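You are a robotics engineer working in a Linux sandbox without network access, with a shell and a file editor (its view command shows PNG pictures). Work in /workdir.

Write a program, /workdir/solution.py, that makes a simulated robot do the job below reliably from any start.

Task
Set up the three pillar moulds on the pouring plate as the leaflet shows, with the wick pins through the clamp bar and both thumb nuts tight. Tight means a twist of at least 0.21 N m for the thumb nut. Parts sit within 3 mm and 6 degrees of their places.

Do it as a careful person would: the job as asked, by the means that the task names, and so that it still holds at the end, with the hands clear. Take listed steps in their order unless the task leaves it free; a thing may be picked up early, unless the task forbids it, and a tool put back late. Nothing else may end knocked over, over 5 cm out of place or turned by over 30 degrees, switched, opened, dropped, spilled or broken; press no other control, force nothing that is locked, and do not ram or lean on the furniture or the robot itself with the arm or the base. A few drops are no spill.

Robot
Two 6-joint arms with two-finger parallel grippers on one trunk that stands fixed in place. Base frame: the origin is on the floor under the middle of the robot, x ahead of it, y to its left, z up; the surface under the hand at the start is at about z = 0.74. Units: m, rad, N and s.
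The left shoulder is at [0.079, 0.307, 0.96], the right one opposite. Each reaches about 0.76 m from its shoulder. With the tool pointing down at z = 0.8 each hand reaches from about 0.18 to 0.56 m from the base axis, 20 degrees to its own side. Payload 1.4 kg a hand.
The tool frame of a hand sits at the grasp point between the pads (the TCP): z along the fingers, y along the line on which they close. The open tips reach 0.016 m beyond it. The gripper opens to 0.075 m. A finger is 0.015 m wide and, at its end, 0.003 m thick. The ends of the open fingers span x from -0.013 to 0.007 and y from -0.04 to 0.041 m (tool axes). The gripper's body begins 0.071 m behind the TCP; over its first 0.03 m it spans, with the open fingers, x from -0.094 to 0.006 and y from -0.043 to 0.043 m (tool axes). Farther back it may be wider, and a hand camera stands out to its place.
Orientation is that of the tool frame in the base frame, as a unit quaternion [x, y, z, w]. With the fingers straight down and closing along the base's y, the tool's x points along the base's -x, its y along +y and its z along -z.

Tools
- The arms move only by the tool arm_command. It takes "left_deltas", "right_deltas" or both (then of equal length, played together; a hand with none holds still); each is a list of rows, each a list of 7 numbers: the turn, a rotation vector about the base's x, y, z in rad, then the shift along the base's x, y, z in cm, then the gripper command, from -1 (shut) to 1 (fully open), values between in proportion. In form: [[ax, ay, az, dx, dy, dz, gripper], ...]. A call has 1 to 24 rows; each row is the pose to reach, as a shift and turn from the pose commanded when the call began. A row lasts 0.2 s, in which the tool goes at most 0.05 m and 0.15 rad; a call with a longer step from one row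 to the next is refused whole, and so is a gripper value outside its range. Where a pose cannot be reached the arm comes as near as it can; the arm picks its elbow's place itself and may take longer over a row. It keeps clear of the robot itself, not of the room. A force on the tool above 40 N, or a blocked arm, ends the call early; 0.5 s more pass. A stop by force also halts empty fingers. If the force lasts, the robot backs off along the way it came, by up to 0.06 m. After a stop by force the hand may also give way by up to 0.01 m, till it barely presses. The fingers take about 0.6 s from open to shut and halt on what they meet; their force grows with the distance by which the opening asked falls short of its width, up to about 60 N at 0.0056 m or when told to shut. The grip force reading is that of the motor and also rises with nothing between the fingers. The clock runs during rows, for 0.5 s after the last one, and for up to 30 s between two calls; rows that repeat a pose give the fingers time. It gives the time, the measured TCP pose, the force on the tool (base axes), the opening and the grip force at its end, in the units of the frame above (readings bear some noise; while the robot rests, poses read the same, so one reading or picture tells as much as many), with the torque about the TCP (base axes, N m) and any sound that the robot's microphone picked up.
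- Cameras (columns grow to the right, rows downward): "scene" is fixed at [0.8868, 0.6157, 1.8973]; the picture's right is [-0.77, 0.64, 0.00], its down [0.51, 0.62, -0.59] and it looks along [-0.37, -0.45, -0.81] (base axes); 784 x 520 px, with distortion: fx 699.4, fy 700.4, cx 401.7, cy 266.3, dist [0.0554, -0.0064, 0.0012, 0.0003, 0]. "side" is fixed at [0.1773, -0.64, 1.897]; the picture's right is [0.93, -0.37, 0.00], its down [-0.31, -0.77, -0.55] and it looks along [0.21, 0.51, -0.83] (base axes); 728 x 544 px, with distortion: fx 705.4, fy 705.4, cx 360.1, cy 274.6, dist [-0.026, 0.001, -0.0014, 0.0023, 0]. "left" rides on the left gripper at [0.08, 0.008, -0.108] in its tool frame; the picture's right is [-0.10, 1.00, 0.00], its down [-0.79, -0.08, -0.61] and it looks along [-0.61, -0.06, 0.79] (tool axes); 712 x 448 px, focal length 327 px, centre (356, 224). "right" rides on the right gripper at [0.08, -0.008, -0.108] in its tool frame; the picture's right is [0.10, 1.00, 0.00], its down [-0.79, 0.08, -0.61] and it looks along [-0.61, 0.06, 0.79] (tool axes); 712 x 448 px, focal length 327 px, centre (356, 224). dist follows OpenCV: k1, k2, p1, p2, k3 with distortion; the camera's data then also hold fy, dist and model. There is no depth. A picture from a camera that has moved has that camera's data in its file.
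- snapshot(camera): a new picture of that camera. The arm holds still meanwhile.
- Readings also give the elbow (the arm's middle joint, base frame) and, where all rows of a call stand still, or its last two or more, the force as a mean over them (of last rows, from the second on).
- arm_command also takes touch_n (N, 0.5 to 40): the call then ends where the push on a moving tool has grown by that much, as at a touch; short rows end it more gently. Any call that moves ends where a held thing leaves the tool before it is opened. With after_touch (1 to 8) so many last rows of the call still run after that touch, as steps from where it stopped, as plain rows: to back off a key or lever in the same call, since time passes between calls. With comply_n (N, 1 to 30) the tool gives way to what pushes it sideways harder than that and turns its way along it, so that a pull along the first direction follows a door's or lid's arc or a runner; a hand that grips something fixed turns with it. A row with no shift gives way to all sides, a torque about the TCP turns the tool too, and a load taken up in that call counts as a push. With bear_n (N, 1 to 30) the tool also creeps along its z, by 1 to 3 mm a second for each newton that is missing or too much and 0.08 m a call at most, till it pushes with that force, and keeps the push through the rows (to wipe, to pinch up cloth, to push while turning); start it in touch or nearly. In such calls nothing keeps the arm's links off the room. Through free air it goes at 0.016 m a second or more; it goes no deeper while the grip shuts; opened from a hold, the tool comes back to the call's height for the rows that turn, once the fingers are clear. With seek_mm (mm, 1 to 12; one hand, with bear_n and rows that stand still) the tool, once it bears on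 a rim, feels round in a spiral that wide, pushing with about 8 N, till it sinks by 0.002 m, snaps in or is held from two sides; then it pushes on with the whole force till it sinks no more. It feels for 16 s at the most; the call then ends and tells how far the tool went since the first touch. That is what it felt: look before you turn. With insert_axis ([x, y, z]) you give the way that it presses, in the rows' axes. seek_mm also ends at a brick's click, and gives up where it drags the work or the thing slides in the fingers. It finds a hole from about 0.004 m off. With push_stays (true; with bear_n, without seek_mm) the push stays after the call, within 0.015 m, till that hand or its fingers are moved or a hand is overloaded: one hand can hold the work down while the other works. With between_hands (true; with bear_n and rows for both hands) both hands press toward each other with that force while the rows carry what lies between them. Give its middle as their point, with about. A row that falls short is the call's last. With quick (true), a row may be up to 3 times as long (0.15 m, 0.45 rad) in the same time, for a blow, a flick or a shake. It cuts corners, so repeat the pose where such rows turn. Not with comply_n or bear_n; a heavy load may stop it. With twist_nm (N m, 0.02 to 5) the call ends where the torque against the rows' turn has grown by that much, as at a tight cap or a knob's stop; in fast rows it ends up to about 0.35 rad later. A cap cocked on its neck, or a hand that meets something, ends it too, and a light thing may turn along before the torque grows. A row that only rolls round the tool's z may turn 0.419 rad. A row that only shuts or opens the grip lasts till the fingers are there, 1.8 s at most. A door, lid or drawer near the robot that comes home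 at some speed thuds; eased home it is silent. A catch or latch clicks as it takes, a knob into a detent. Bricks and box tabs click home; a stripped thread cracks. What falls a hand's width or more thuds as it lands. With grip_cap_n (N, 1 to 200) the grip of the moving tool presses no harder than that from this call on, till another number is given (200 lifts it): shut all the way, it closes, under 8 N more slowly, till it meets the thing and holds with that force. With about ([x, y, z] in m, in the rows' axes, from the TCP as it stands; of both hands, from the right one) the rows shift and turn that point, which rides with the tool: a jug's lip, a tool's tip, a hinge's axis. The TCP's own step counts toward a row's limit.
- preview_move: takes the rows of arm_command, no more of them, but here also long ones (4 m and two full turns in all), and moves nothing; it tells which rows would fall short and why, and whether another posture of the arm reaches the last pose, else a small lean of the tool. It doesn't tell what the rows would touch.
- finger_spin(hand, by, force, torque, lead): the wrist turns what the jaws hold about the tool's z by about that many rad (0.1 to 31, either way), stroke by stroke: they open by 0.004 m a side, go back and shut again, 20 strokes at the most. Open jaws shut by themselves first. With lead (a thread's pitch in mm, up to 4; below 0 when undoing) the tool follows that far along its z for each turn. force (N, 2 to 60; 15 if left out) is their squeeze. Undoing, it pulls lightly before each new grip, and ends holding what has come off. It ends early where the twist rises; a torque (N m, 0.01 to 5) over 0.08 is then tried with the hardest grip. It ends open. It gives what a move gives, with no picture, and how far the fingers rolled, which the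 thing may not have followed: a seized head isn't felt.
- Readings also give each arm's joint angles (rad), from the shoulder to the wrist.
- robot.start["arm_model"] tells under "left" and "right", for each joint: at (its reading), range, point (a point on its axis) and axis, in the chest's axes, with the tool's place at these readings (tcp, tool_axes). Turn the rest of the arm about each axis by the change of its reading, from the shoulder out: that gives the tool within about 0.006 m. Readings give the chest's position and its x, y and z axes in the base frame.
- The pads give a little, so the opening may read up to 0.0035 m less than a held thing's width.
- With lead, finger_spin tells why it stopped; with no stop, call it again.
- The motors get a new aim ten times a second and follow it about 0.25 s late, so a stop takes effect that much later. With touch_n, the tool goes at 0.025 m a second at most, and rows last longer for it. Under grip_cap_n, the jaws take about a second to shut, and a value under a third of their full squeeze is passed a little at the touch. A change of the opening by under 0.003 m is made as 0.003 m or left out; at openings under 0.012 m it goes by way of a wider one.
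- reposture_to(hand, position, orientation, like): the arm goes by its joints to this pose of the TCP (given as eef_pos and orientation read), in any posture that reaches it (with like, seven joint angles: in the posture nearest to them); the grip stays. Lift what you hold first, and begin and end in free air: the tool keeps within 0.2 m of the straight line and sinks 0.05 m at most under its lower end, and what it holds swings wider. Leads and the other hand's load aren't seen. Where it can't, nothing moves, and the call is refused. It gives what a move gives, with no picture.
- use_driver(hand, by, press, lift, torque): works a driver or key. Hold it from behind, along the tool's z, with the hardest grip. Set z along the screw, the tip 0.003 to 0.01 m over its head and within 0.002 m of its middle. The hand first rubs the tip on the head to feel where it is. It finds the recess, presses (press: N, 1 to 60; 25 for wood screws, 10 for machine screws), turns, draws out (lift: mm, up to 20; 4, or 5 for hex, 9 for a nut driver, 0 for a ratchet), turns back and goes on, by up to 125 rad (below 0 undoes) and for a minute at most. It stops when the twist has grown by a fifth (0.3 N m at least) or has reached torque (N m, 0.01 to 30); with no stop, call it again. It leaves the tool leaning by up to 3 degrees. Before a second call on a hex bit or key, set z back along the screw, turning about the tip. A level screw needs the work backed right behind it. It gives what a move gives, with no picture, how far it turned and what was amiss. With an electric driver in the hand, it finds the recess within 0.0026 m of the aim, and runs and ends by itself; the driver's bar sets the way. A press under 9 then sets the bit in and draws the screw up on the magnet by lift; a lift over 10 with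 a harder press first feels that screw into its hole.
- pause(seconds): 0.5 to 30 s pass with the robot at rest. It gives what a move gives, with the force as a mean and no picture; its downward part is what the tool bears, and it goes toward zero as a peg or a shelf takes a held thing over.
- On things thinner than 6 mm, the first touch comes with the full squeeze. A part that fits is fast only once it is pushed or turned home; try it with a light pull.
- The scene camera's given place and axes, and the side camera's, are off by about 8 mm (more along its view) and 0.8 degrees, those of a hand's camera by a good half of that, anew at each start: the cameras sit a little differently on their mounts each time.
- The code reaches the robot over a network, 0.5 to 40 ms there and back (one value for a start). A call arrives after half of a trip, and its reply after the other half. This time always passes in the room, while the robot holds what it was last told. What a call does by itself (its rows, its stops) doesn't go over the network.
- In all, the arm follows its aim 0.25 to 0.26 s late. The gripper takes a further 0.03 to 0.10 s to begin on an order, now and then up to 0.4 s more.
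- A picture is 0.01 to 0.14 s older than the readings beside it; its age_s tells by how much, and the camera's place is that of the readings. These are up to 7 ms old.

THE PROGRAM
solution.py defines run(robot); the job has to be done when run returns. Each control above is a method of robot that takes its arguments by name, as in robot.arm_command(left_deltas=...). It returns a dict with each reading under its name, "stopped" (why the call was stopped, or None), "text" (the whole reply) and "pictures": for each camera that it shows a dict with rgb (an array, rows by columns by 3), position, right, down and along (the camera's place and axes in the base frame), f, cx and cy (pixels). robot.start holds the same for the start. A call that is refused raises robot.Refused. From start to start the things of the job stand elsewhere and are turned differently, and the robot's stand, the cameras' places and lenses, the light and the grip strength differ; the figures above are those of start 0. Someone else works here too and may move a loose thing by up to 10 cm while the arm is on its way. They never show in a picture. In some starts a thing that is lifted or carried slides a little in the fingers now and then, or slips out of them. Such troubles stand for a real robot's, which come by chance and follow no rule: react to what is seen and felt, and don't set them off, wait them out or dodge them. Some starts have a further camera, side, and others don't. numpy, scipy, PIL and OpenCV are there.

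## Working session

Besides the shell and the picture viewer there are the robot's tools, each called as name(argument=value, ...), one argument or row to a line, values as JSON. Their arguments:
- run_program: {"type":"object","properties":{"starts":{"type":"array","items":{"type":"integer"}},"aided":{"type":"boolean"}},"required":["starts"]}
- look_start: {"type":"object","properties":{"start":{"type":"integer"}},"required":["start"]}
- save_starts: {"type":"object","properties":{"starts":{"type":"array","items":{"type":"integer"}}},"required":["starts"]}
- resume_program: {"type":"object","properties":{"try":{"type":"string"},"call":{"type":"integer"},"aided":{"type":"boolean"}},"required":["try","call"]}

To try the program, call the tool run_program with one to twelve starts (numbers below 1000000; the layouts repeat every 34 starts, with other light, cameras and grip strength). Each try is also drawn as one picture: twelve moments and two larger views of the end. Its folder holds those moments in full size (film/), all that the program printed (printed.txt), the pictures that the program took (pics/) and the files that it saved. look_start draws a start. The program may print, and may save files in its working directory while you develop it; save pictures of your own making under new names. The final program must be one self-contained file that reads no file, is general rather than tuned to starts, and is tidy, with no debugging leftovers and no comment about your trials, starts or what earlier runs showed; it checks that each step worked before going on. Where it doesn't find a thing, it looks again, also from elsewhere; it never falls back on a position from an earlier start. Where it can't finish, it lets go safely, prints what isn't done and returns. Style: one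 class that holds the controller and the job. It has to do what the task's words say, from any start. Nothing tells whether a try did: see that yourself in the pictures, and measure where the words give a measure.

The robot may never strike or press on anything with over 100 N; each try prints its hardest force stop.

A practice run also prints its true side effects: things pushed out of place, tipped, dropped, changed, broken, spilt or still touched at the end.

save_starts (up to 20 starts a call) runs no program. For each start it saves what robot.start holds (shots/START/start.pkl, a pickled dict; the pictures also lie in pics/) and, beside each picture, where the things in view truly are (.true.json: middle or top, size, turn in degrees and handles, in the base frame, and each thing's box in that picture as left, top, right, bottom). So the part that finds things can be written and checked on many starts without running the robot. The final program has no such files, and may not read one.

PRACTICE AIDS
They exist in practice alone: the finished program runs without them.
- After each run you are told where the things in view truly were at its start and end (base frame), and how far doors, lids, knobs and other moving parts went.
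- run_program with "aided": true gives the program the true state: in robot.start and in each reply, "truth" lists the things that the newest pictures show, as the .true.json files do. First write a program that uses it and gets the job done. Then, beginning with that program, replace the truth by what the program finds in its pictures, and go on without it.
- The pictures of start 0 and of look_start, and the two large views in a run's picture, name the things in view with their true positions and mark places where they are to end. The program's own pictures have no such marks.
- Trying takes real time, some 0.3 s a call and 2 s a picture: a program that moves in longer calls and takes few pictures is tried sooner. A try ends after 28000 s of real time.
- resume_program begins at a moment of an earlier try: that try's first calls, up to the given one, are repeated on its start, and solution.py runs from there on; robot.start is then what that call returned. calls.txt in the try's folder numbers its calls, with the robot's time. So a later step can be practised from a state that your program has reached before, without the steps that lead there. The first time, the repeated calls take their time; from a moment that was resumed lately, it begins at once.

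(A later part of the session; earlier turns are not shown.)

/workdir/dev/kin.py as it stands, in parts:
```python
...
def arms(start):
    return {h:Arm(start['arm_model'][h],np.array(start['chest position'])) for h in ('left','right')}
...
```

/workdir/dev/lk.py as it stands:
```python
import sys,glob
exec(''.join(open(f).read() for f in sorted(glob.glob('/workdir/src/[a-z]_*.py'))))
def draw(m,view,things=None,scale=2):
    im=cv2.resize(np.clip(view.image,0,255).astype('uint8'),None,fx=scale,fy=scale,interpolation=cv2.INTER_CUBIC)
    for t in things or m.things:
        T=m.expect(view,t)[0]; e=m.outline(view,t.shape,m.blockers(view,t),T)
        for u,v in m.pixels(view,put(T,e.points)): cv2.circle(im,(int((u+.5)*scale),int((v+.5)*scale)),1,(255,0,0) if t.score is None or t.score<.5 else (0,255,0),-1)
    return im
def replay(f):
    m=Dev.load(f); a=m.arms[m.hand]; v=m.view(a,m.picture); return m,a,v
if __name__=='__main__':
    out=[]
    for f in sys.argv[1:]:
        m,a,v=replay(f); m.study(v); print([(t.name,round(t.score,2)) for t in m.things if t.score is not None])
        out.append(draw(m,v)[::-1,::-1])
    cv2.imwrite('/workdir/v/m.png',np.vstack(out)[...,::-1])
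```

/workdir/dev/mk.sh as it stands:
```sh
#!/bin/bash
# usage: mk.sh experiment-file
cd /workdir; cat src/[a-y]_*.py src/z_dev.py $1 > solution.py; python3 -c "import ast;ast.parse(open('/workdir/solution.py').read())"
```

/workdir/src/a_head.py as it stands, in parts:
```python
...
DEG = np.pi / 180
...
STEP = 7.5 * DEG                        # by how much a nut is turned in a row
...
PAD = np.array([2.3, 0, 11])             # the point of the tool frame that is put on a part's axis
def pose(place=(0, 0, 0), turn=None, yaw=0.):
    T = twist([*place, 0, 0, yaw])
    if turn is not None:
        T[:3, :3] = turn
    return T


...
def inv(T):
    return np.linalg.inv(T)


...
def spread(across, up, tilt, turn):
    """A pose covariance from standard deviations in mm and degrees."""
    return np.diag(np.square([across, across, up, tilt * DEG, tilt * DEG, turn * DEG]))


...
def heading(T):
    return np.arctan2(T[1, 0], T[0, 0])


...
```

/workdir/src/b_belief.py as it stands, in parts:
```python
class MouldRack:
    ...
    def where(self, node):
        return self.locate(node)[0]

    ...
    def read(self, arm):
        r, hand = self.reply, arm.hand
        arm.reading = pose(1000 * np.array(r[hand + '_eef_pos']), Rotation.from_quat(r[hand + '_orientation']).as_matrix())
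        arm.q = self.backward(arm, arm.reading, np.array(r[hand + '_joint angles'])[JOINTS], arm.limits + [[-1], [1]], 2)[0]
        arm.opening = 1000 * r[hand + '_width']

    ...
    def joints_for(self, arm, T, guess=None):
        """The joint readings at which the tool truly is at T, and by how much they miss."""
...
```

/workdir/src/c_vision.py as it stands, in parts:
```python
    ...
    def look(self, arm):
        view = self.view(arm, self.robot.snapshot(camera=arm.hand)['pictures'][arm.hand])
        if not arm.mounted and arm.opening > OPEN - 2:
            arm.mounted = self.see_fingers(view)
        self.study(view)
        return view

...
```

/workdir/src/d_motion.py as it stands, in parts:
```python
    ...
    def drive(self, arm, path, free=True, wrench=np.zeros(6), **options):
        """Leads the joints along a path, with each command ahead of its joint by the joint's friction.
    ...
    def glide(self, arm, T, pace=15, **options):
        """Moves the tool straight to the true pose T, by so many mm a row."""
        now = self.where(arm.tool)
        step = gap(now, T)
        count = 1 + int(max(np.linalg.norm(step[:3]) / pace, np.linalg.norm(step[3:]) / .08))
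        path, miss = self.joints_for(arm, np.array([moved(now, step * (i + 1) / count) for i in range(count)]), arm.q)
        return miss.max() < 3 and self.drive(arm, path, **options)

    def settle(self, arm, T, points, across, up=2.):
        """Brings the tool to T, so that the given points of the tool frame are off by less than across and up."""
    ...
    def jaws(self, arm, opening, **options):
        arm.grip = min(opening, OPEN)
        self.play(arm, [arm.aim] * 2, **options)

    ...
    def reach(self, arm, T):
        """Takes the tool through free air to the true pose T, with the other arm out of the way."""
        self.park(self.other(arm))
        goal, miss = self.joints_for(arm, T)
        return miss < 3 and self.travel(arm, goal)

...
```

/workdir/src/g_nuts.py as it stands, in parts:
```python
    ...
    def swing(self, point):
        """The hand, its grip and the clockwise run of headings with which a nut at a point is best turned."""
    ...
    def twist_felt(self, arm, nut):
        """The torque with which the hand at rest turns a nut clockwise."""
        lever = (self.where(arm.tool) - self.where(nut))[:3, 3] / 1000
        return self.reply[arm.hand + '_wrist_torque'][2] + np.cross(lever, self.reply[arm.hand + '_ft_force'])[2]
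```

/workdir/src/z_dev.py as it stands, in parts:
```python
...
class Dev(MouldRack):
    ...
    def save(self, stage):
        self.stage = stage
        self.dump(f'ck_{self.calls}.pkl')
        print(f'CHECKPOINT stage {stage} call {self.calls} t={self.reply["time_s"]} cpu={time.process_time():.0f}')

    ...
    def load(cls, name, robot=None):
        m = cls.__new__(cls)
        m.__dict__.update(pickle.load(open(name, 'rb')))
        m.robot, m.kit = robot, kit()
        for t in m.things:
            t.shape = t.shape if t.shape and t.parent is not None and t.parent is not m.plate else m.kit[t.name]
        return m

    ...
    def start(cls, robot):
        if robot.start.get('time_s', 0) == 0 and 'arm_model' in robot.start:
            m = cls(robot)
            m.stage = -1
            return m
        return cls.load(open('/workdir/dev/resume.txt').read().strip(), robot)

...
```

```bash
cd /workdir; cat > dev/x12.py <<'E'


def tru(m):
    print('     truth', [(x['centre'], x.get('yaw'), x.get('tilt')) for x in m.now if x['name'][-3:] in ('nut', 'lar', 'bar', 'ate') and x['centre'][2] > .82])


def strokes(m, nut, count, goal, sub=4):
    sw = m.swing(m.where(nut)[:3, 3])
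    arm = sw.arm
    print(arm.hand, sw.value, sw.yaws[[0, -1]] / DEG, sw.link[:3, 2])

    def at(yaws, dz=0):
        return np.array([pose(m.where(nut)[:3, 3] + [0, 0, dz], yaw=y) @ sw.link for y in yaws])

    def now():
        return heading(m.where(arm.tool) @ inv(sw.link))

    arm.grip = 41
    m.reach(arm, at(sw.yaws[:1])[0] @ pose([0, 0, -30]))
    m.look(arm)
    m.glide(arm, at(sw.yaws[:1])[0], pace=8)
    fine = False
    for k in range(count):
        m.settle(arm, at(sw.yaws[:1])[0], PAD[None], 1.2)
        m.jaws(arm, 0, grip_cap_n=40)
        m.save(60)
        yaw = sw.yaws[0]
        while yaw > sw.yaws[-1] + .01:
            yaws = yaw - np.array([6 * DEG]) if fine else yaw - STEP * np.arange(1, sub + 1)
            m.drive(arm, m.joints_for(arm, at(yaws), arm.q)[0], free=False, **({} if fine else dict(twist_nm=.15)))
            yaw = yaws[-1]
            tq = m.twist_felt(arm, nut)
            print('turned', round(yaw / DEG, 1), round(now() / DEG, 1), round(tq, 2), m.reply[arm.hand + '_ft_force'], m.reply[arm.hand + '_wrist_torque'], round(arm.opening, 1), m.reply['time_s'])
            if m.reply['stopped']:
                print(m.reply['text'][:300])
                yaw = now()
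            fine = fine or m.reply['stopped'] or tq > .13
            if tq > goal:
                m.look(arm); tru(m)
                m.jaws(arm, 41)
                m.glide(arm, m.where(arm.tool) @ pose([0, 0, -50]))
                m.look(arm); tru(m)
                m.save(61)
                return
        m.jaws(arm, 39)
        m.drive(arm, m.joints_for(arm, at(sw.yaws[::-1][1:]), arm.q)[0])
        m.P[nut.block, nut.block] += spread(0, .6, 0, 0)
        m.look(arm); tru(m)
        print('  height', nut.T[2, 3] - 130)


def run(robot):
    m = Dev.start(robot)
    A, B = sorted((t for t in m.things if t.name == 'thumb nut'), key=lambda t: t.T[0, 3])
    m.jaws(m.arms['right'], 39)
    strokes(m, B, 5, .2)
    strokes(m, A, 6, .35)
    strokes(m, B, 3, .35)
    strokes(m, A, 2, .8)
E
dev/mk.sh dev/x12.py; echo /workdir/runs/027_start21/ck_678.pkl > dev/resume.txt
```

```text
(no output)
```

resume_program(
  try="027_start21",
  call=678,
  aided=true,
)

```text
start 21: the program ran to its end; ended at 1281 s after 157 calls; force stops 0; side effects: none; picture: runs/028_start21/film.png
truly, at the start (base frame, m): pouring plate middle [0.455, 0.129, 0.822], turned -89.0 degrees; hexagon seal middle [0.391, 0.358, 0.761], turned -89.0 degrees; wick pin middle [0.49, 0.45, 0.805], turned -89.0 degrees; hexagon mould tube middle [0.3, -0.104, 0.793], turned -89.0 degrees; round seal middle [0.291, 0.356, 0.761], turned -89.0 degrees; wick pin middle [0.39, 0.448, 0.805], turned -89.0 degrees; round mould tube middle [0.5, -0.1, 0.793], turned -89.0 degrees; square seal middle [0.491, 0.36, 0.761], turned -89.0 degrees; wick pin middle [0.29, 0.446, 0.805], turned -89.0 degrees; square mould tube middle [0.4, -0.102, 0.793], turned -89.0 degrees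; clamp bar middle [0.305, 0.126, 0.757], turned -89.0 degrees; nylon collar middle [0.301, -0.194, 0.755], turned -89.0 degrees; nylon collar middle [0.366, -0.193, 0.755], turned -89.0 degrees; thumb nut middle [0.436, -0.191, 0.758], turned -89.0 degrees; thumb nut middle [0.506, -0.19, 0.758], turned -89.0 degrees; lavender pane middle [0.553, 0.62, 0.807], turned -90.0 degrees
truly, at the end (base frame, m): pouring plate middle [0.51, 0.16, 0.822], turned -17.0 degrees; hexagon seal middle [0.435, 0.183, 0.773], turned -77.0 degrees; wick pin middle [0.435, 0.183, 0.829], turned -88.0 degrees; hexagon mould tube middle [0.435, 0.183, 0.817], turned -17.0 degrees; round seal middle [0.509, 0.16, 0.773], turned -106.0 degrees; wick pin middle [0.51, 0.16, 0.829], turned -64.0 degrees; round mould tube middle [0.51, 0.16, 0.818], turned 4.0 degrees; square seal middle [0.585, 0.136, 0.773], turned -17.0 degrees; wick pin middle [0.585, 0.137, 0.829], turned -74.0 degrees; square mould tube middle [0.584, 0.136, 0.817], turned 73.0 degrees; clamp bar middle [0.509, 0.16, 0.866], turned -18.0 degrees; nylon collar middle [0.633, 0.121, 0.876], turned -54.0 degrees; nylon collar middle [0.385, 0.2, 0.877], turned 17.0 degrees; thumb nut middle [0.386, 0.199, 0.889], turned 165.0 degrees; thumb nut middle [0.634, 0.121, 0.888], turned -128.0 degrees; pillar mould work board middle [0.395, 0.128, 0.745], turned -89.0 degrees
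866], -85.0, 0), ([0.456, 0.001, 0.876], -122.0, 0), ([0.435, 0.261, 0.877], -50.0, 0), ([0.435, 0.26, 0.889], 93.0, 0), ([0.456, 0.0, 0.888], 163.0, 0)]
  height 0.9774537068537086
  settle False 14 [[5.6, 15.2, -0.1]] sag [ 42.  23.  31.  60. -60.   4.] fr [ 5. 10.  9.  8. 12.  3.]
  jaws 0 0.0 43.2 1256.3
CHECKPOINT stage 60 call 807 t=1256.3 cpu=7
turned 85.5 85.9 -0.09 [2.3, 7.7, 5.0] [0.05, 0.01, 0.01] 0.0 1257.0
turned 79.5 79.4 -0.04 [-1.6, 9.3, 4.2] [0.01, -0.05, 0.02] 0.0 1257.8
turned 73.5 72.8 -0.04 [0.2, 8.3, 5.2] [0.02, 0.04, 0.03] 0.0 1258.5
turned 67.5 67.1 -0.09 [3.7, 8.7, 5.1] [0.05, 0.09, 0.01] 0.0 1259.3
turned 61.5 60.4 -0.05 [-0.1, 8.4, 5.4] [0.04, 0.02, 0.0] 0.0 1260.0
turned 55.5 54.4 -0.05 [1.0, 8.2, 2.5] [0.04, 0.01, 0.0] 0.0 1260.8
turned 49.5 48.3 -0.07 [1.8, 8.6, 3.9] [0.03, 0.07, -0.01] 0.0 1261.5
turned 43.5 42.3 -0.08 [3.8, 6.6, 4.3] [0.01, 0.02, -0.01] 0.0 1262.3
turned 37.5 36.0 -0.05 [1.3, 7.3, 2.7] [0.02, 0.0, -0.01] 0.0 1263.0
turned 31.5 29.8 -0.02 [0.5, 6.7, 2.0] [0.01, 0.02, 0.0] 0.0 1263.8
turned 25.5 24.6 -0.03 [4.1, 5.6, -0.5] [0.05, 0.0, 0.01] 0.0 1264.5
turned 19.5 18.2 -0.02 [2.0, 6.1, 0.3] [-0.04, 0.02, 0.0] 0.0 1265.3
turned 13.5 11.6 -0.03 [3.9, 4.6, 0.5] [0.06, 0.01, -0.02] 0.0 1266.0
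turned 7.5 6.1 -0.05 [1.6, 3.5, 0.8] [0.05, -0.04, -0.05] 0.0 1266.8
turned 1.5 -0.1 0.04 [0.8, 3.3, -1.5] [0.01, -0.01, 0.04] 0.0 1267.5
turned -4.5 -6.3 -0.01 [1.3, 2.0, -0.4] [0.04, -0.03, -0.01] 0.0 1268.3
turned -10.5 -12.6 0.07 [2.2, -0.3, -0.1] [0.04, -0.01, 0.04] 0.0 1269.0
turned -16.5 -18.1 0.04 [-0.2, -1.2, -0.8] [0.04, -0.05, 0.03] 0.0 1269.8
turned -22.5 -24.1 0.01 [1.2, -0.3, 1.1] [0.05, -0.04, -0.02] 0.0 1270.6
turned -28.5 -30.3 -0.08 [-1.0, 0.6, -1.3] [0.02, 0.01, -0.05] 0.0 1271.4
turned -34.5 -36.3 0.07 [2.2, -1.1, 1.6] [0.01, -0.01, 0.0] 0.0 1272.1
turned -40.5 -42.3 -0.04 [-1.3, 0.0, -0.7] [0.06, -0.02, -0.01] 0.0 1272.9
turned -46.5 -48.0 0.04 [0.4, 0.0, 0.0] [0.01, -0.05, 0.03] 0.0 1273.7
turned -52.5 -54.2 0.09 [1.5, -1.4, 1.0] [0.01, -0.01, 0.03] 0.0 1274.4
turned -58.5 -60.0 -0.04 [-1.3, 1.2, -1.3] [0.01, -0.05, 0.01] 0.0 1275.2
  jaws 39 39.0 0.0 1276.3
  look 835 left t=1281.1 al=True [ 0.  -0.1 -0.1] [-0.  0. -0.] ppl0.15 cba0.05 hse0.10 htu0.08 tnu0.02 0.2
     truth [([0.51, 0.16, 0.822], -17.0, 0), ([0.509, 0.16, 0.866], -18.0, 0), ([0.633, 0.121, 0.876], -54.0, 0), ([0.385, 0.2, 0.877], 17.0, 0), ([0.386, 0.199, 0.889], 165.0, 0), ([0.634, 0.121, 0.888], -128.0, 0)]
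  height 0.9774537068537086
```

```bash
cd /workdir; grep -v -e "press lag" -e jaws -e settle -e look runs/028_start21/printed.txt | cut -c1-230
```

```text
right 3.0034862224615084 [ 97.36 -22.64] [ 0.34  0.   -0.94]
CHECKPOINT stage 60 call 684 t=1085.7 cpu=2
turned 67.4 67.8 0.01 [1.3, 1.5, 1.6] [-0.04, 0.13, 0.01] 28.5 1087.3
turned 37.4 37.8 0.04 [-0.2, -0.2, 0.4] [-0.1, 0.0, 0.04] 28.5 1088.8
turned 7.4 7.5 0.05 [-2.2, -1.7, 0.4] [0.05, -0.1, 0.04] 28.5 1090.8
turned -22.6 -22.2 0.07 [2.2, 0.8, -0.7] [0.15, 0.14, 0.08] 28.5 1092.3
     truth [([0.456, 0.129, 0.822], -89.0, 0), ([0.456, 0.129, 0.867], -89.0, 0), ([0.458, 0.0, 0.876], -125.0, 0), ([0.453, 0.26, 0.878], -53.0, 0), ([0.453, 0.259, 0.89], 23.0, 0), ([0.458, -0.001, 0.888], -52.0, 0)]
  height -0.5354274811880941
CHECKPOINT stage 60 call 692 t=1099.1 cpu=2
turned 67.4 68.0 -0.02 [1.3, 1.9, 1.8] [0.08, -0.04, -0.02] 28.5 1101.0
turned 37.4 37.9 -0.0 [0.7, 0.8, 0.6] [-0.04, -0.11, 0.0] 28.5 1102.6
turned 7.4 7.6 0.06 [-0.9, -2.0, 0.2] [0.26, -0.1, 0.06] 28.5 1104.1
turned -22.6 -22.2 0.1 [-0.4, -2.4, 0.0] [0.12, -0.04, 0.09] 28.5 1105.7
     truth [([0.456, 0.129, 0.822], -89.0, 0), ([0.456, 0.13, 0.866], -89.0, 1), ([0.459, 0.0, 0.876], -125.0, 0), ([0.453, 0.26, 0.878], -53.0, 0), ([0.453, 0.259, 0.89], 23.0, 0), ([0.458, -0.001, 0.888], -172.0, 0)]
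  height -0.7569276423880069
CHECKPOINT stage 60 call 700 t=1112.6 cpu=2
   ! 701 arm_command stopped in row 4 (right hand): the torque grew by the amount asked; the commanded pose is now the measured one {}
turned 67.4 79.1 -0.01 [0.0, -0.3, -1.4] [0.08, 0.0, -0.01] 28.3 1114.2
time_s: 1114.2
left_eef_pos: [0.2439, 0.4551, 1.0326]
left_orientation: [-0.342, 0.935, 0.03, 0.088]
left_ft_force: [0.4, 0.4, -0.7]
left_wrist_torque: [0.01, 0.02, -0.01]
left_width: 0.0352
left_finger_force: 0.1
left_joint angles: [-0.703, -0.103, 0.0, 1.696, 1.361, 1.567, -0.002]
left_elbow: [0.0
turned 73.1 74.5 0.2 [0.4, -0.1, 0.5] [0.06, -0.18, 0.2] 28.3 1115.0
     truth [([0.456, 0.129, 0.822], -89.0, 0), ([0.456, 0.13, 0.866], -89.0, 1), ([0.459, 0.0, 0.876], -125.0, 0), ([0.453, 0.26, 0.878], -53.0, 0), ([0.453, 0.259, 0.89], 23.0, 0), ([0.458, -0.001, 0.888], 165.0, 0)]
     truth [([0.456, 0.129, 0.822], -89.0, 0), ([0.456, 0.13, 0.866], -89.0, 1), ([0.459, 0.0, 0.876], -125.0, 0), ([0.453, 0.26, 0.878], -53.0, 0), ([0.453, 0.259, 0.89], 23.0, 0), ([0.458, -0.001, 0.888], 165.0, 0)]
CHECKPOINT stage 61 call 706 t=1118.0 cpu=3
left 3.9847057752541897 [ 91.57 -58.43] [ 0.  0. -1.]
CHECKPOINT stage 60 call 712 t=1134.2 cpu=3
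turned 61.6 62.2 0.05 [0.1, 0.2, 0.2] [0.06, 0.24, 0.05] 28.8 1136.5
turned 31.6 32.4 -0.01 [-1.4, -0.1, -0.5] [0.12, 0.12, -0.01] 28.8 1138.1
turned 1.6 2.1 0.05 [0.2, 1.0, -1.0] [-0.1, 0.03, 0.05] 28.6 1140.1
turned -28.4 -28.0 0.09 [-1.3, 1.4, -2.1] [0.01, 0.01, 0.09] 28.6 1141.6
turned -58.4 -57.8 0.07 [3.1, 0.4, 0.5] [0.01, 0.01, 0.06] 28.3 1143.2
     truth [([0.456, 0.129, 0.822], -89.0, 0), ([0.456, 0.13, 0.866], -89.0, 0), ([0.458, 0.0, 0.876], -125.0, 0), ([0.454, 0.26, 0.878], -54.0, 0), ([0.453, 0.259, 0.89], -121.0, 0), ([0.458, -0.001, 0.888], 165.0, 0)]
  height 1.4023825105943786
CHECKPOINT stage 60 call 722 t=1151.3 cpu=4
turned 61.6 62.3 0.05 [-0.6, -0.2, -0.4] [0.02, 0.16, 0.05] 28.2 1153.7
turned 31.6 32.4 0.07 [-3.3, -0.8, 0.1] [0.0, -0.07, 0.07] 28.2 1156.0
turned 1.6 2.7 0.1 [0.7, -1.0, 0.6] [0.18, 0.02, 0.1] 28.1 1158.0
turned -28.4 -27.1 0.18 [1.7, 0.6, 1.5] [0.12, 0.04, 0.18] 28.1 1160.3
turned -34.4 -33.2 0.17 [2.0, 0.1, 1.1] [-0.09, 0.05, 0.17] 28.1 1161.1
turned -40.4 -38.3 0.3 [1.8, 0.3, 1.9] [0.03, -0.03, 0.3] 28.1 1161.9
turned -46.4 -44.2 0.38 [-1.9, 0.4, -2.4] [-0.02, -0.1, 0.38] 28.2 1162.6
     truth [([0.455, 0.129, 0.822], -89.0, 0), ([0.456, 0.13, 0.866], -89.0, 0), ([0.458, 0.0, 0.876], -126.0, 0), ([0.454, 0.26, 0.877], -54.0, 0), ([0.453, 0.259, 0.889], 107.0, 0), ([0.458, -0.001, 0.888], 165.0, 0)]
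     truth [([0.455, 0.129, 0.822], -89.0, 0), ([0.456, 0.13, 0.866], -89.0, 0), ([0.458, 0.0, 0.876], -126.0, 0), ([0.454, 0.26, 0.877], -54.0, 0), ([0.453, 0.259, 0.889], 108.0, 0), ([0.458, -0.001, 0.888], 165.0, 0)]
CHECKPOINT stage 61 call 733 t=1165.6 cpu=4
right 3.033263174241551 [ 97.3 -22.7] [ 0.34  0.   -0.94]
CHECKPOINT stage 60 call 741 t=1185.3 cpu=5
   ! 742 arm_command stopped in row 2 (right hand): the torque grew by the amount asked; the commanded pose is now the measured one {}
turned 67.3 96.6 -0.08 [-3.7, -2.8, -0.5] [0.05, -0.07, -0.07] 29.0 1186.2
time_s: 1186.2
left_eef_pos: [0.2448, 0.4589, 1.0318]
left_orientation: [-0.343, 0.935, 0.037, 0.089]
left_ft_force: [-0.7, 0.0, -0.1]
left_wrist_torque: [0.02, -0.02, 0.01]
left_width: 0.0413
left_finger_force: 0.0
left_joint angles: [-0.703, -0.096, 0.0, 1.695, 1.351, 1.58, -0.002]
left_elbow: [0.
turned 90.6 92.2 0.2 [4.1, 2.6, 1.2] [-0.05, 0.3, 0.19] 29.0 1187.1
turned 84.6 85.9 0.19 [2.3, 0.3, 1.8] [-0.04, 0.07, 0.19] 29.0 1187.8
turned 78.6 79.3 0.05 [4.3, 2.0, 0.4] [-0.02, 0.07, 0.05] 28.6 1188.8
turned 72.6 74.1 0.17 [4.1, 1.6, 0.8] [0.06, 0.25, 0.17] 28.3 1189.5
turned 66.6 69.2 0.31 [2.4, 0.3, -0.4] [0.03, 0.1, 0.31] 28.5 1190.8
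turned 60.6 63.3 0.33 [-1.3, -2.4, -0.6] [0.05, 0.06, 0.33] 29.0 1191.5
turned 54.6 56.8 0.26 [0.2, 0.5, 0.1] [0.02, 0.07, 0.26] 29.0 1192.3
turned 48.6 49.8 0.15 [4.3, 2.2, 0.8] [-0.03, 0.07, 0.15] 29.0 1193.1
turned 42.6 43.8 0.13 [-1.9, -1.9, -0.6] [0.13, 0.06, 0.13] 28.3 1193.9
turned 36.6 39.3 0.32 [2.3, 0.0, 1.0] [0.0, 0.06, 0.32] 28.3 1194.6
turned 30.6 33.7 0.47 [3.4, 1.2, 0.1] [0.12, 0.16, 0.47] 28.6 1195.5
     truth [([0.455, 0.129, 0.822], -89.0, 0), ([0.456, 0.13, 0.866], -89.0, 0), ([0.458, 0.0, 0.876], -125.0, 0), ([0.453, 0.26, 0.877], -54.0, 0), ([0.453, 0.259, 0.889], 108.0, 0), ([0.458, -0.001, 0.888], 159.0, 0)]
     truth [([0.455, 0.129, 0.822], -89.0, 0), ([0.456, 0.13, 0.866], -89.0, 0), ([0.458, 0.0, 0.876], -125.0, 0), ([0.453, 0.26, 0.877], -54.0, 0), ([0.453, 0.259, 0.889], 108.0, 0), ([0.458, -0.001, 0.888], 159.0, 0)]
CHECKPOINT stage 61 call 757 t=1198.5 cpu=6
left 3.994144981379641 [ 91.53 -58.47] [ 0.  0. -1.]
CHECKPOINT stage 60 call 763 t=1214.1 cpu=6
   ! 764 arm_command stopped in row 2 (left hand): the torque grew by the amount asked; the commanded pose is now the measured one {}
turned 61.5 88.8 -0.05 [0.3, -0.1, 1.3] [0.08, -0.14, -0.05] 28.8 1215.0
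time_s: 1215.0
left_eef_pos: [0.4541, 0.2625, 0.8999]
left_orientation: [-0.703, 0.711, 0.006, -0.022]
left_ft_force: [0.3, -0.1, 1.3]
left_wrist_torque: [0.08, -0.14, -0.05]
left_width: 0.0288
left_finger_force: 35.4
left_joint angles: [-0.026, 0.543, 0.0, 1.456, 1.183, 1.55, 1.534]
left_elbow: [0.
turned 82.8 83.9 0.01 [3.1, 0.8, 0.0] [0.02, 0.08, 0.02] 28.5 1215.8
turned 76.8 78.9 0.18 [1.8, 0.2, -0.1] [0.03, 0.1, 0.18] 28.3 1216.6
turned 70.8 73.5 0.37 [-3.3, -0.1, -0.7] [-0.04, -0.18, 0.36] 28.2 1217.5
turned 64.8 68.2 0.41 [2.3, 1.3, 0.7] [-0.01, 0.12, 0.41] 28.3 1218.2
turned 58.8 62.3 0.31 [-2.2, -0.6, -2.3] [-0.01, -0.12, 0.31] 28.3 1219.0
turned 52.8 56.5 0.35 [-1.7, 0.3, -1.9] [0.01, -0.03, 0.35] 28.5 1219.7
turned 46.8 50.5 0.36 [-2.3, 0.6, -1.7] [-0.03, -0.14, 0.35] 28.6 1220.5
turned 40.8 43.9 0.29 [2.9, -0.1, -0.4] [0.03, 0.05, 0.3] 29.0 1221.3
turned 34.8 36.7 0.08 [2.4, 2.0, 1.8] [0.03, 0.05, 0.07] 28.1 1222.0
turned 28.8 31.0 0.21 [-1.5, 1.6, -0.4] [0.02, 0.0, 0.19] 27.9 1222.8
   ! 775 arm_command stopped in row 1 (left hand): the held thing left the tool; the commanded pose is now the measured one {}
turned 22.8 23.8 -0.02 [-0.1, 1.8, -0.1] [-0.02, -0.01, -0.05] 0.0 1224.1
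time_s: 1224.1
left_eef_pos: [0.4683, 0.2646, 0.9004]
left_orientation: [-0.21, 0.978, 0.007, 0.01]
left_ft_force: [-0.1, 1.8, -0.1]
left_wrist_torque: [-0.02, -0.01, -0.05]
left_width: 0.0
left_finger_force: 43.0
left_joint angles: [0.045, 0.716, 0.0, 1.168, 1.243, 1.59, 0.468]
left_elbow: [0.2531,
turned 17.8 18.1 0.06 [1.7, 2.0, -1.0] [0.01, 0.02, 0.04] 0.0 1224.9
turned 11.8 11.9 0.01 [4.0, 1.1, -2.0] [0.03, 0.02, 0.01] 0.0 1225.7
turned 5.8 5.6 0.04 [-0.1, 0.7, -1.2] [0.0, -0.01, 0.03] 0.0 1226.5
turned -0.2 -0.2 -0.01 [4.0, 0.8, 0.0] [0.03, 0.01, -0.01] 0.0 1227.2
turned -6.2 -6.2 0.04 [1.0, 0.7, -0.4] [-0.02, -0.01, 0.03] 0.0 1228.0
turned -12.2 -12.5 0.04 [-1.2, 1.9, -1.9] [0.01, -0.07, 0.01] 0.0 1228.7
turned -18.2 -18.6 0.01 [2.3, 0.2, 0.8] [0.0, 0.01, 0.01] 0.0 1229.5
turned -24.2 -24.4 0.01 [5.3, -0.4, -1.0] [0.02, -0.01, 0.01] 0.0 1230.2
turned -30.2 -30.7 0.02 [4.0, -0.7, 1.0] [-0.01, 0.0, 0.03] 0.0 1231.0
turned -36.2 -36.6 -0.0 [4.7, -0.6, 0.3] [0.05, 0.01, 0.0] 0.0 1231.7
turned -42.2 -42.7 0.03 [4.8, 1.0, 0.7] [0.01, 0.0, 0.0] 0.0 1232.5
turned -48.2 -48.8 0.01 [2.4, -0.8, 0.0] [0.04, -0.01, 0.01] 0.0 1233.2
turned -54.2 -54.8 0.02 [1.7, 0.8, -0.2] [0.02, -0.05, 0.0] 0.0 1234.0
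turned -60.2 -60.8 0.01 [4.2, -0.1, -0.4] [0.03, -0.01, -0.01] 0.0 1234.7
     truth [([0.445, 0.13, 0.822], -85.0, 0), ([0.446, 0.131, 0.866], -85.0, 0), ([0.456, 0.001, 0.876], -122.0, 0), ([0.435, 0.261, 0.877], -50.0, 0), ([0.435, 0.26, 0.889], 93.0, 0), ([0.456, 0.0, 0.888], 163.0, 0)]
  height 0.9774537068537086
CHECKPOINT stage 60 call 807 t=1256.3 cpu=7
turned 85.5 85.9 -0.09 [2.3, 7.7, 5.0] [0.05, 0.01, 0.01] 0.0 1257.0
turned 79.5 79.4 -0.04 [-1.6, 9.3, 4.2] [0.01, -0.05, 0.02] 0.0 1257.8
turned 73.5 72.8 -0.04 [0.2, 8.3, 5.2] [0.02, 0.04, 0.03] 0.0 1258.5
turned 67.5 67.1 -0.09 [3.7, 8.7, 5.1] [0.05, 0.09, 0.01] 0.0 1259.3
turned 61.5 60.4 -0.05 [-0.1, 8.4, 5.4] [0.04, 0.02, 0.0] 0.0 1260.0
turned 55.5 54.4 -0.05 [1.0, 8.2, 2.5] [0.04, 0.01, 0.0] 0.0 1260.8
turned 49.5 48.3 -0.07 [1.8, 8.6, 3.9] [0.03, 0.07, -0.01] 0.0 1261.5
turned 43.5 42.3 -0.08 [3.8, 6.6, 4.3] [0.01, 0.02, -0.01] 0.0 1262.3
turned 37.5 36.0 -0.05 [1.3, 7.3, 2.7] [0.02, 0.0, -0.01] 0.0 1263.0
turned 31.5 29.8 -0.02 [0.5, 6.7, 2.0] [0.01, 0.02, 0.0] 0.0 1263.8
turned 25.5 24.6 -0.03 [4.1, 5.6, -0.5] [0.05, 0.0, 0.01] 0.0 1264.5
turned 19.5 18.2 -0.02 [2.0, 6.1, 0.3] [-0.04, 0.02, 0.0] 0.0 1265.3
turned 13.5 11.6 -0.03 [3.9, 4.6, 0.5] [0.06, 0.01, -0.02] 0.0 1266.0
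turned 7.5 6.1 -0.05 [1.6, 3.5, 0.8] [0.05, -0.04, -0.05] 0.0 1266.8
turned 1.5 -0.1 0.04 [0.8, 3.3, -1.5] [0.01, -0.01, 0.04] 0.0 1267.5
turned -4.5 -6.3 -0.01 [1.3, 2.0, -0.4] [0.04, -0.03, -0.01] 0.0 1268.3
turned -10.5 -12.6 0.07 [2.2, -0.3, -0.1] [0.04, -0.01, 0.04] 0.0 1269.0
turned -16.5 -18.1 0.04 [-0.2, -1.2, -0.8] [0.04, -0.05, 0.03] 0.0 1269.8
turned -22.5 -24.1 0.01 [1.2, -0.3, 1.1] [0.05, -0.04, -0.02] 0.0 1270.6
turned -28.5 -30.3 -0.08 [-1.0, 0.6, -1.3] [0.02, 0.01, -0.05] 0.0 1271.4
turned -34.5 -36.3 0.07 [2.2, -1.1, 1.6] [0.01, -0.01, 0.0] 0.0 1272.1
turned -40.5 -42.3 -0.04 [-1.3, 0.0, -0.7] [0.06, -0.02, -0.01] 0.0 1272.9
turned -46.5 -48.0 0.04 [0.4, 0.0, 0.0] [0.01, -0.05, 0.03] 0.0 1273.7
turned -52.5 -54.2 0.09 [1.5, -1.4, 1.0] [0.01, -0.01, 0.03] 0.0 1274.4
turned -58.5 -60.0 -0.04 [-1.3, 1.2, -1.3] [0.01, -0.05, 0.01] 0.0 1275.2
     truth [([0.51, 0.16, 0.822], -17.0, 0), ([0.509, 0.16, 0.866], -18.0, 0), ([0.633, 0.121, 0.876], -54.0, 0), ([0.385, 0.2, 0.877], 17.0, 0), ([0.386, 0.199, 0.889], 165.0, 0), ([0.634, 0.121, 0.888], -128.0, 0)]
  height 0.9774537068537086
```

```bash
cd /workdir; grep -n -A12 "round seal plan" runs/014_start21/printed.txt | cut -c1-170; grep -e "inserted" -e "released" -e plan -e "seen at" runs/014_start21/printed.txt | cut -c1-140; python3 - <<'E'
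import pickle,glob,re
exec(open('/workdir/dev/lk.py').read().split("if __name__")[0])
for r in ('014','015','017'):
    for f in sorted(glob.glob(f'runs/{r}_start21/lk_*.pkl'),key=lambda f:int(re.findall(r'\d+',f)[-1])):
        d=pickle.load(open(f,'rb'))
        x=[(t['centre'],t.get('tilt'),t.get('foot_top_z')) for t in d['now'] if t['name']=='round seal']
        if x: print(r,f.split('_')[-1],x)
E
```

```text
18:round seal plan 0.23987595770600326 left 0.0
19-  look 56 left t=122.2 al=True [-0.4  0.4  1.4] [-0.1 -0.2 -0.3] ppl0.67 cba0.73 rse0.71 hse0.63 sse0.65 wpi0.73 wpi0.71 0.2
20-  look 58 left t=124.2 al=True [-0.1  0.7 -0.2] [ 0.  -0.   0.2] ppl0.67 cba0.73 rse0.71 hse0.67 wpi0.73 0.2
21-  settle True 2 [[-0.3, -0.5, -0.9]] sag [ 1. -6.  4. -4.  3.  1.] fr [2. 6. 3. 4. 2. 2.]
22-  jaws 0 41.5 7.6 128.6
23-  look 65 left t=139.3 al=True [-1.3 -1.1 -0.5] [ 0.3 -0.   0.1] ppl0.65 cba0.76 rse0.70 hse0.73 htu0.73 0.3
24-  look 67 left t=140.9 al=True [-0.5 -0.6 -0.1] [-0.   0.  -0.1] ppl0.66 cba0.76 rse0.69 hse0.69 htu0.74 0.4
25-  settle True 4 [[-0.0, -0.3, 0.3], [-0.0, -0.3, 0.3]] sag [-0. -4. -0. -1.  0. -1.] fr [1. 6. 3. 1. 2. 3.]
26-  lowered [-0.9  -1.41  0.6 ] [-0.05 -0.06 -0.05] [-1.9, 1.2, -0.2] 41.5
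27-  press lag [ -2.  36.  17. -29. -14.  -5.] tau [-0.17  2.71  1.46 -0.13 -0.16  0.02]
28-  inserted [-0.16 -1.38 -1.01] [-0.23  0.08 -0.06] [0.5, -0.6, 6.5] 41.5
29-  look 74 left t=147.4 al=True [-0.   0.2  0.1] [ 0. -0.  0.] ppl0.65 cba0.76 rse0.68 hse0.70 htu0.74 0.3
30-  seen at [ 0.04 -0.75 -1.36] [1.77 0.66 0.07]
hexagon seal plan 0.16542337361659556 left 0.0
  inserted [ 2.02 -0.13 -2.4 ] [-0.04 -0.44  0.05] [0.3, -1.7, 6.5] 32.4
  seen at [ 2.98 -1.54 -3.51] [ 0.16 -0.33  0.21]
  released at [0.13 0.29 0.12] [-0.02  0.16 59.99]
round seal plan 0.23987595770600326 left 0.0
  inserted [-0.16 -1.38 -1.01] [-0.23  0.08 -0.06] [0.5, -0.6, 6.5] 41.5
  seen at [ 0.04 -0.75 -1.36] [1.77 0.66 0.07]
  released at [ 0.51  0.21 -0.22] [-0.05  0.36 15.01]
square seal plan 1.0714973833593588 left 10.0
  inserted [ 0.12  0.95 -1.46] [ 0.42  0.03 -0.25] [0.2, 1.0, 6.8] 34.8
  seen at [ 0.63  0.31 -1.04] [ 0.6   1.48 -0.35]
  released at [-0.22 -0.04  0.02] [-0.32  0.39 89.85]
wick pin plan 0.4631006518974982 left 10.0
  inserted [-0.21  0.41 -2.59] [ 0.01  0.29 -0.08] [0.2, -0.2, 6.3] 2.1
  seen at [ 0.13 -1.21 -1.68] [ 0.25  0.5  -0.11]
  released at [ 0.26 -0.6   0.01] [ -0.08  -0.17 -15.  ]
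wick pin plan 0.43834914134960856 left 10.0
  inserted [-0.31  1.26 -0.88] [ 0.09  0.06 -0.09] [-0.6, -0.2, 7.9] 1.9
  seen at [-0.16  0.06 -0.66] [ 0.08 -0.23  2.66]
  released at [-0.02 -0.04  0.07] [ 2.08  0.61 44.56]
wick pin plan 0.7328609088159932 left 20.0
  inserted [-0.67  1.14 -1.71] [0.37 0.24 0.06] [0.6, 0.0, 6.9] 1.9
  seen at [-0.02  0.41 -0.55] [0.23 0.17 0.08]
  released at [-0.39  0.12 -0.05] [ -0.28  -1.16 -29.95]
hexagon tube plan 0.7617894771760656 left 10.0
017 204.pkl [([0.455, 0.13, 0.774], 3, [0.763, 0.786])]
017 206.pkl [([0.455, 0.13, 0.774], 3, [0.763, 0.786])]
017 217.pkl [([0.455, 0.13, 0.774], 3, [0.763, 0.786])]
017 219.pkl [([0.455, 0.13, 0.774], 3, [0.763, 0.786])]
017 221.pkl [([0.455, 0.13, 0.774], 3, [0.763, 0.786])]
017 227.pkl [([0.455, 0.13, 0.774], 2, [0.763, 0.785])]
017 231.pkl [([0.455, 0.13, 0.774], 2, [0.763, 0.785])]
017 233.pkl [([0.455, 0.13, 0.774], 2, [0.763, 0.785])]
017 235.pkl [([0.455, 0.13, 0.774], 2, [0.763, 0.785])]
017 241.pkl [([0.455, 0.13, 0.774], 2, [0.763, 0.785])]
017 243.pkl [([0.455, 0.13, 0.774], 2, [0.763, 0.785])]
017 245.pkl [([0.455, 0.13, 0.774], 2, [0.763, 0.785])]
017 254.pkl [([0.455, 0.13, 0.774], 2, [0.763, 0.785])]
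017 258.pkl [([0.455, 0.13, 0.774], 2, [0.763, 0.785])]
017 260.pkl [([0.455, 0.13, 0.774], 2, [0.763, 0.785])]
017 262.pkl [([0.455, 0.13, 0.774], 2, [0.763, 0.785])]
017 267.pkl [([0.455, 0.13, 0.774], 2, [0.763, 0.785])]
017 269.pkl [([0.455, 0.13, 0.774], 2, [0.763, 0.785])]
017 277.pkl [([0.455, 0.13, 0.774], 2, [0.763, 0.785])]
017 286.pkl [([0.455, 0.13, 0.774], 2, [0.763, 0.785])]
017 297.pkl [([0.455, 0.13, 0.774], 2, [0.763, 0.785])]
```

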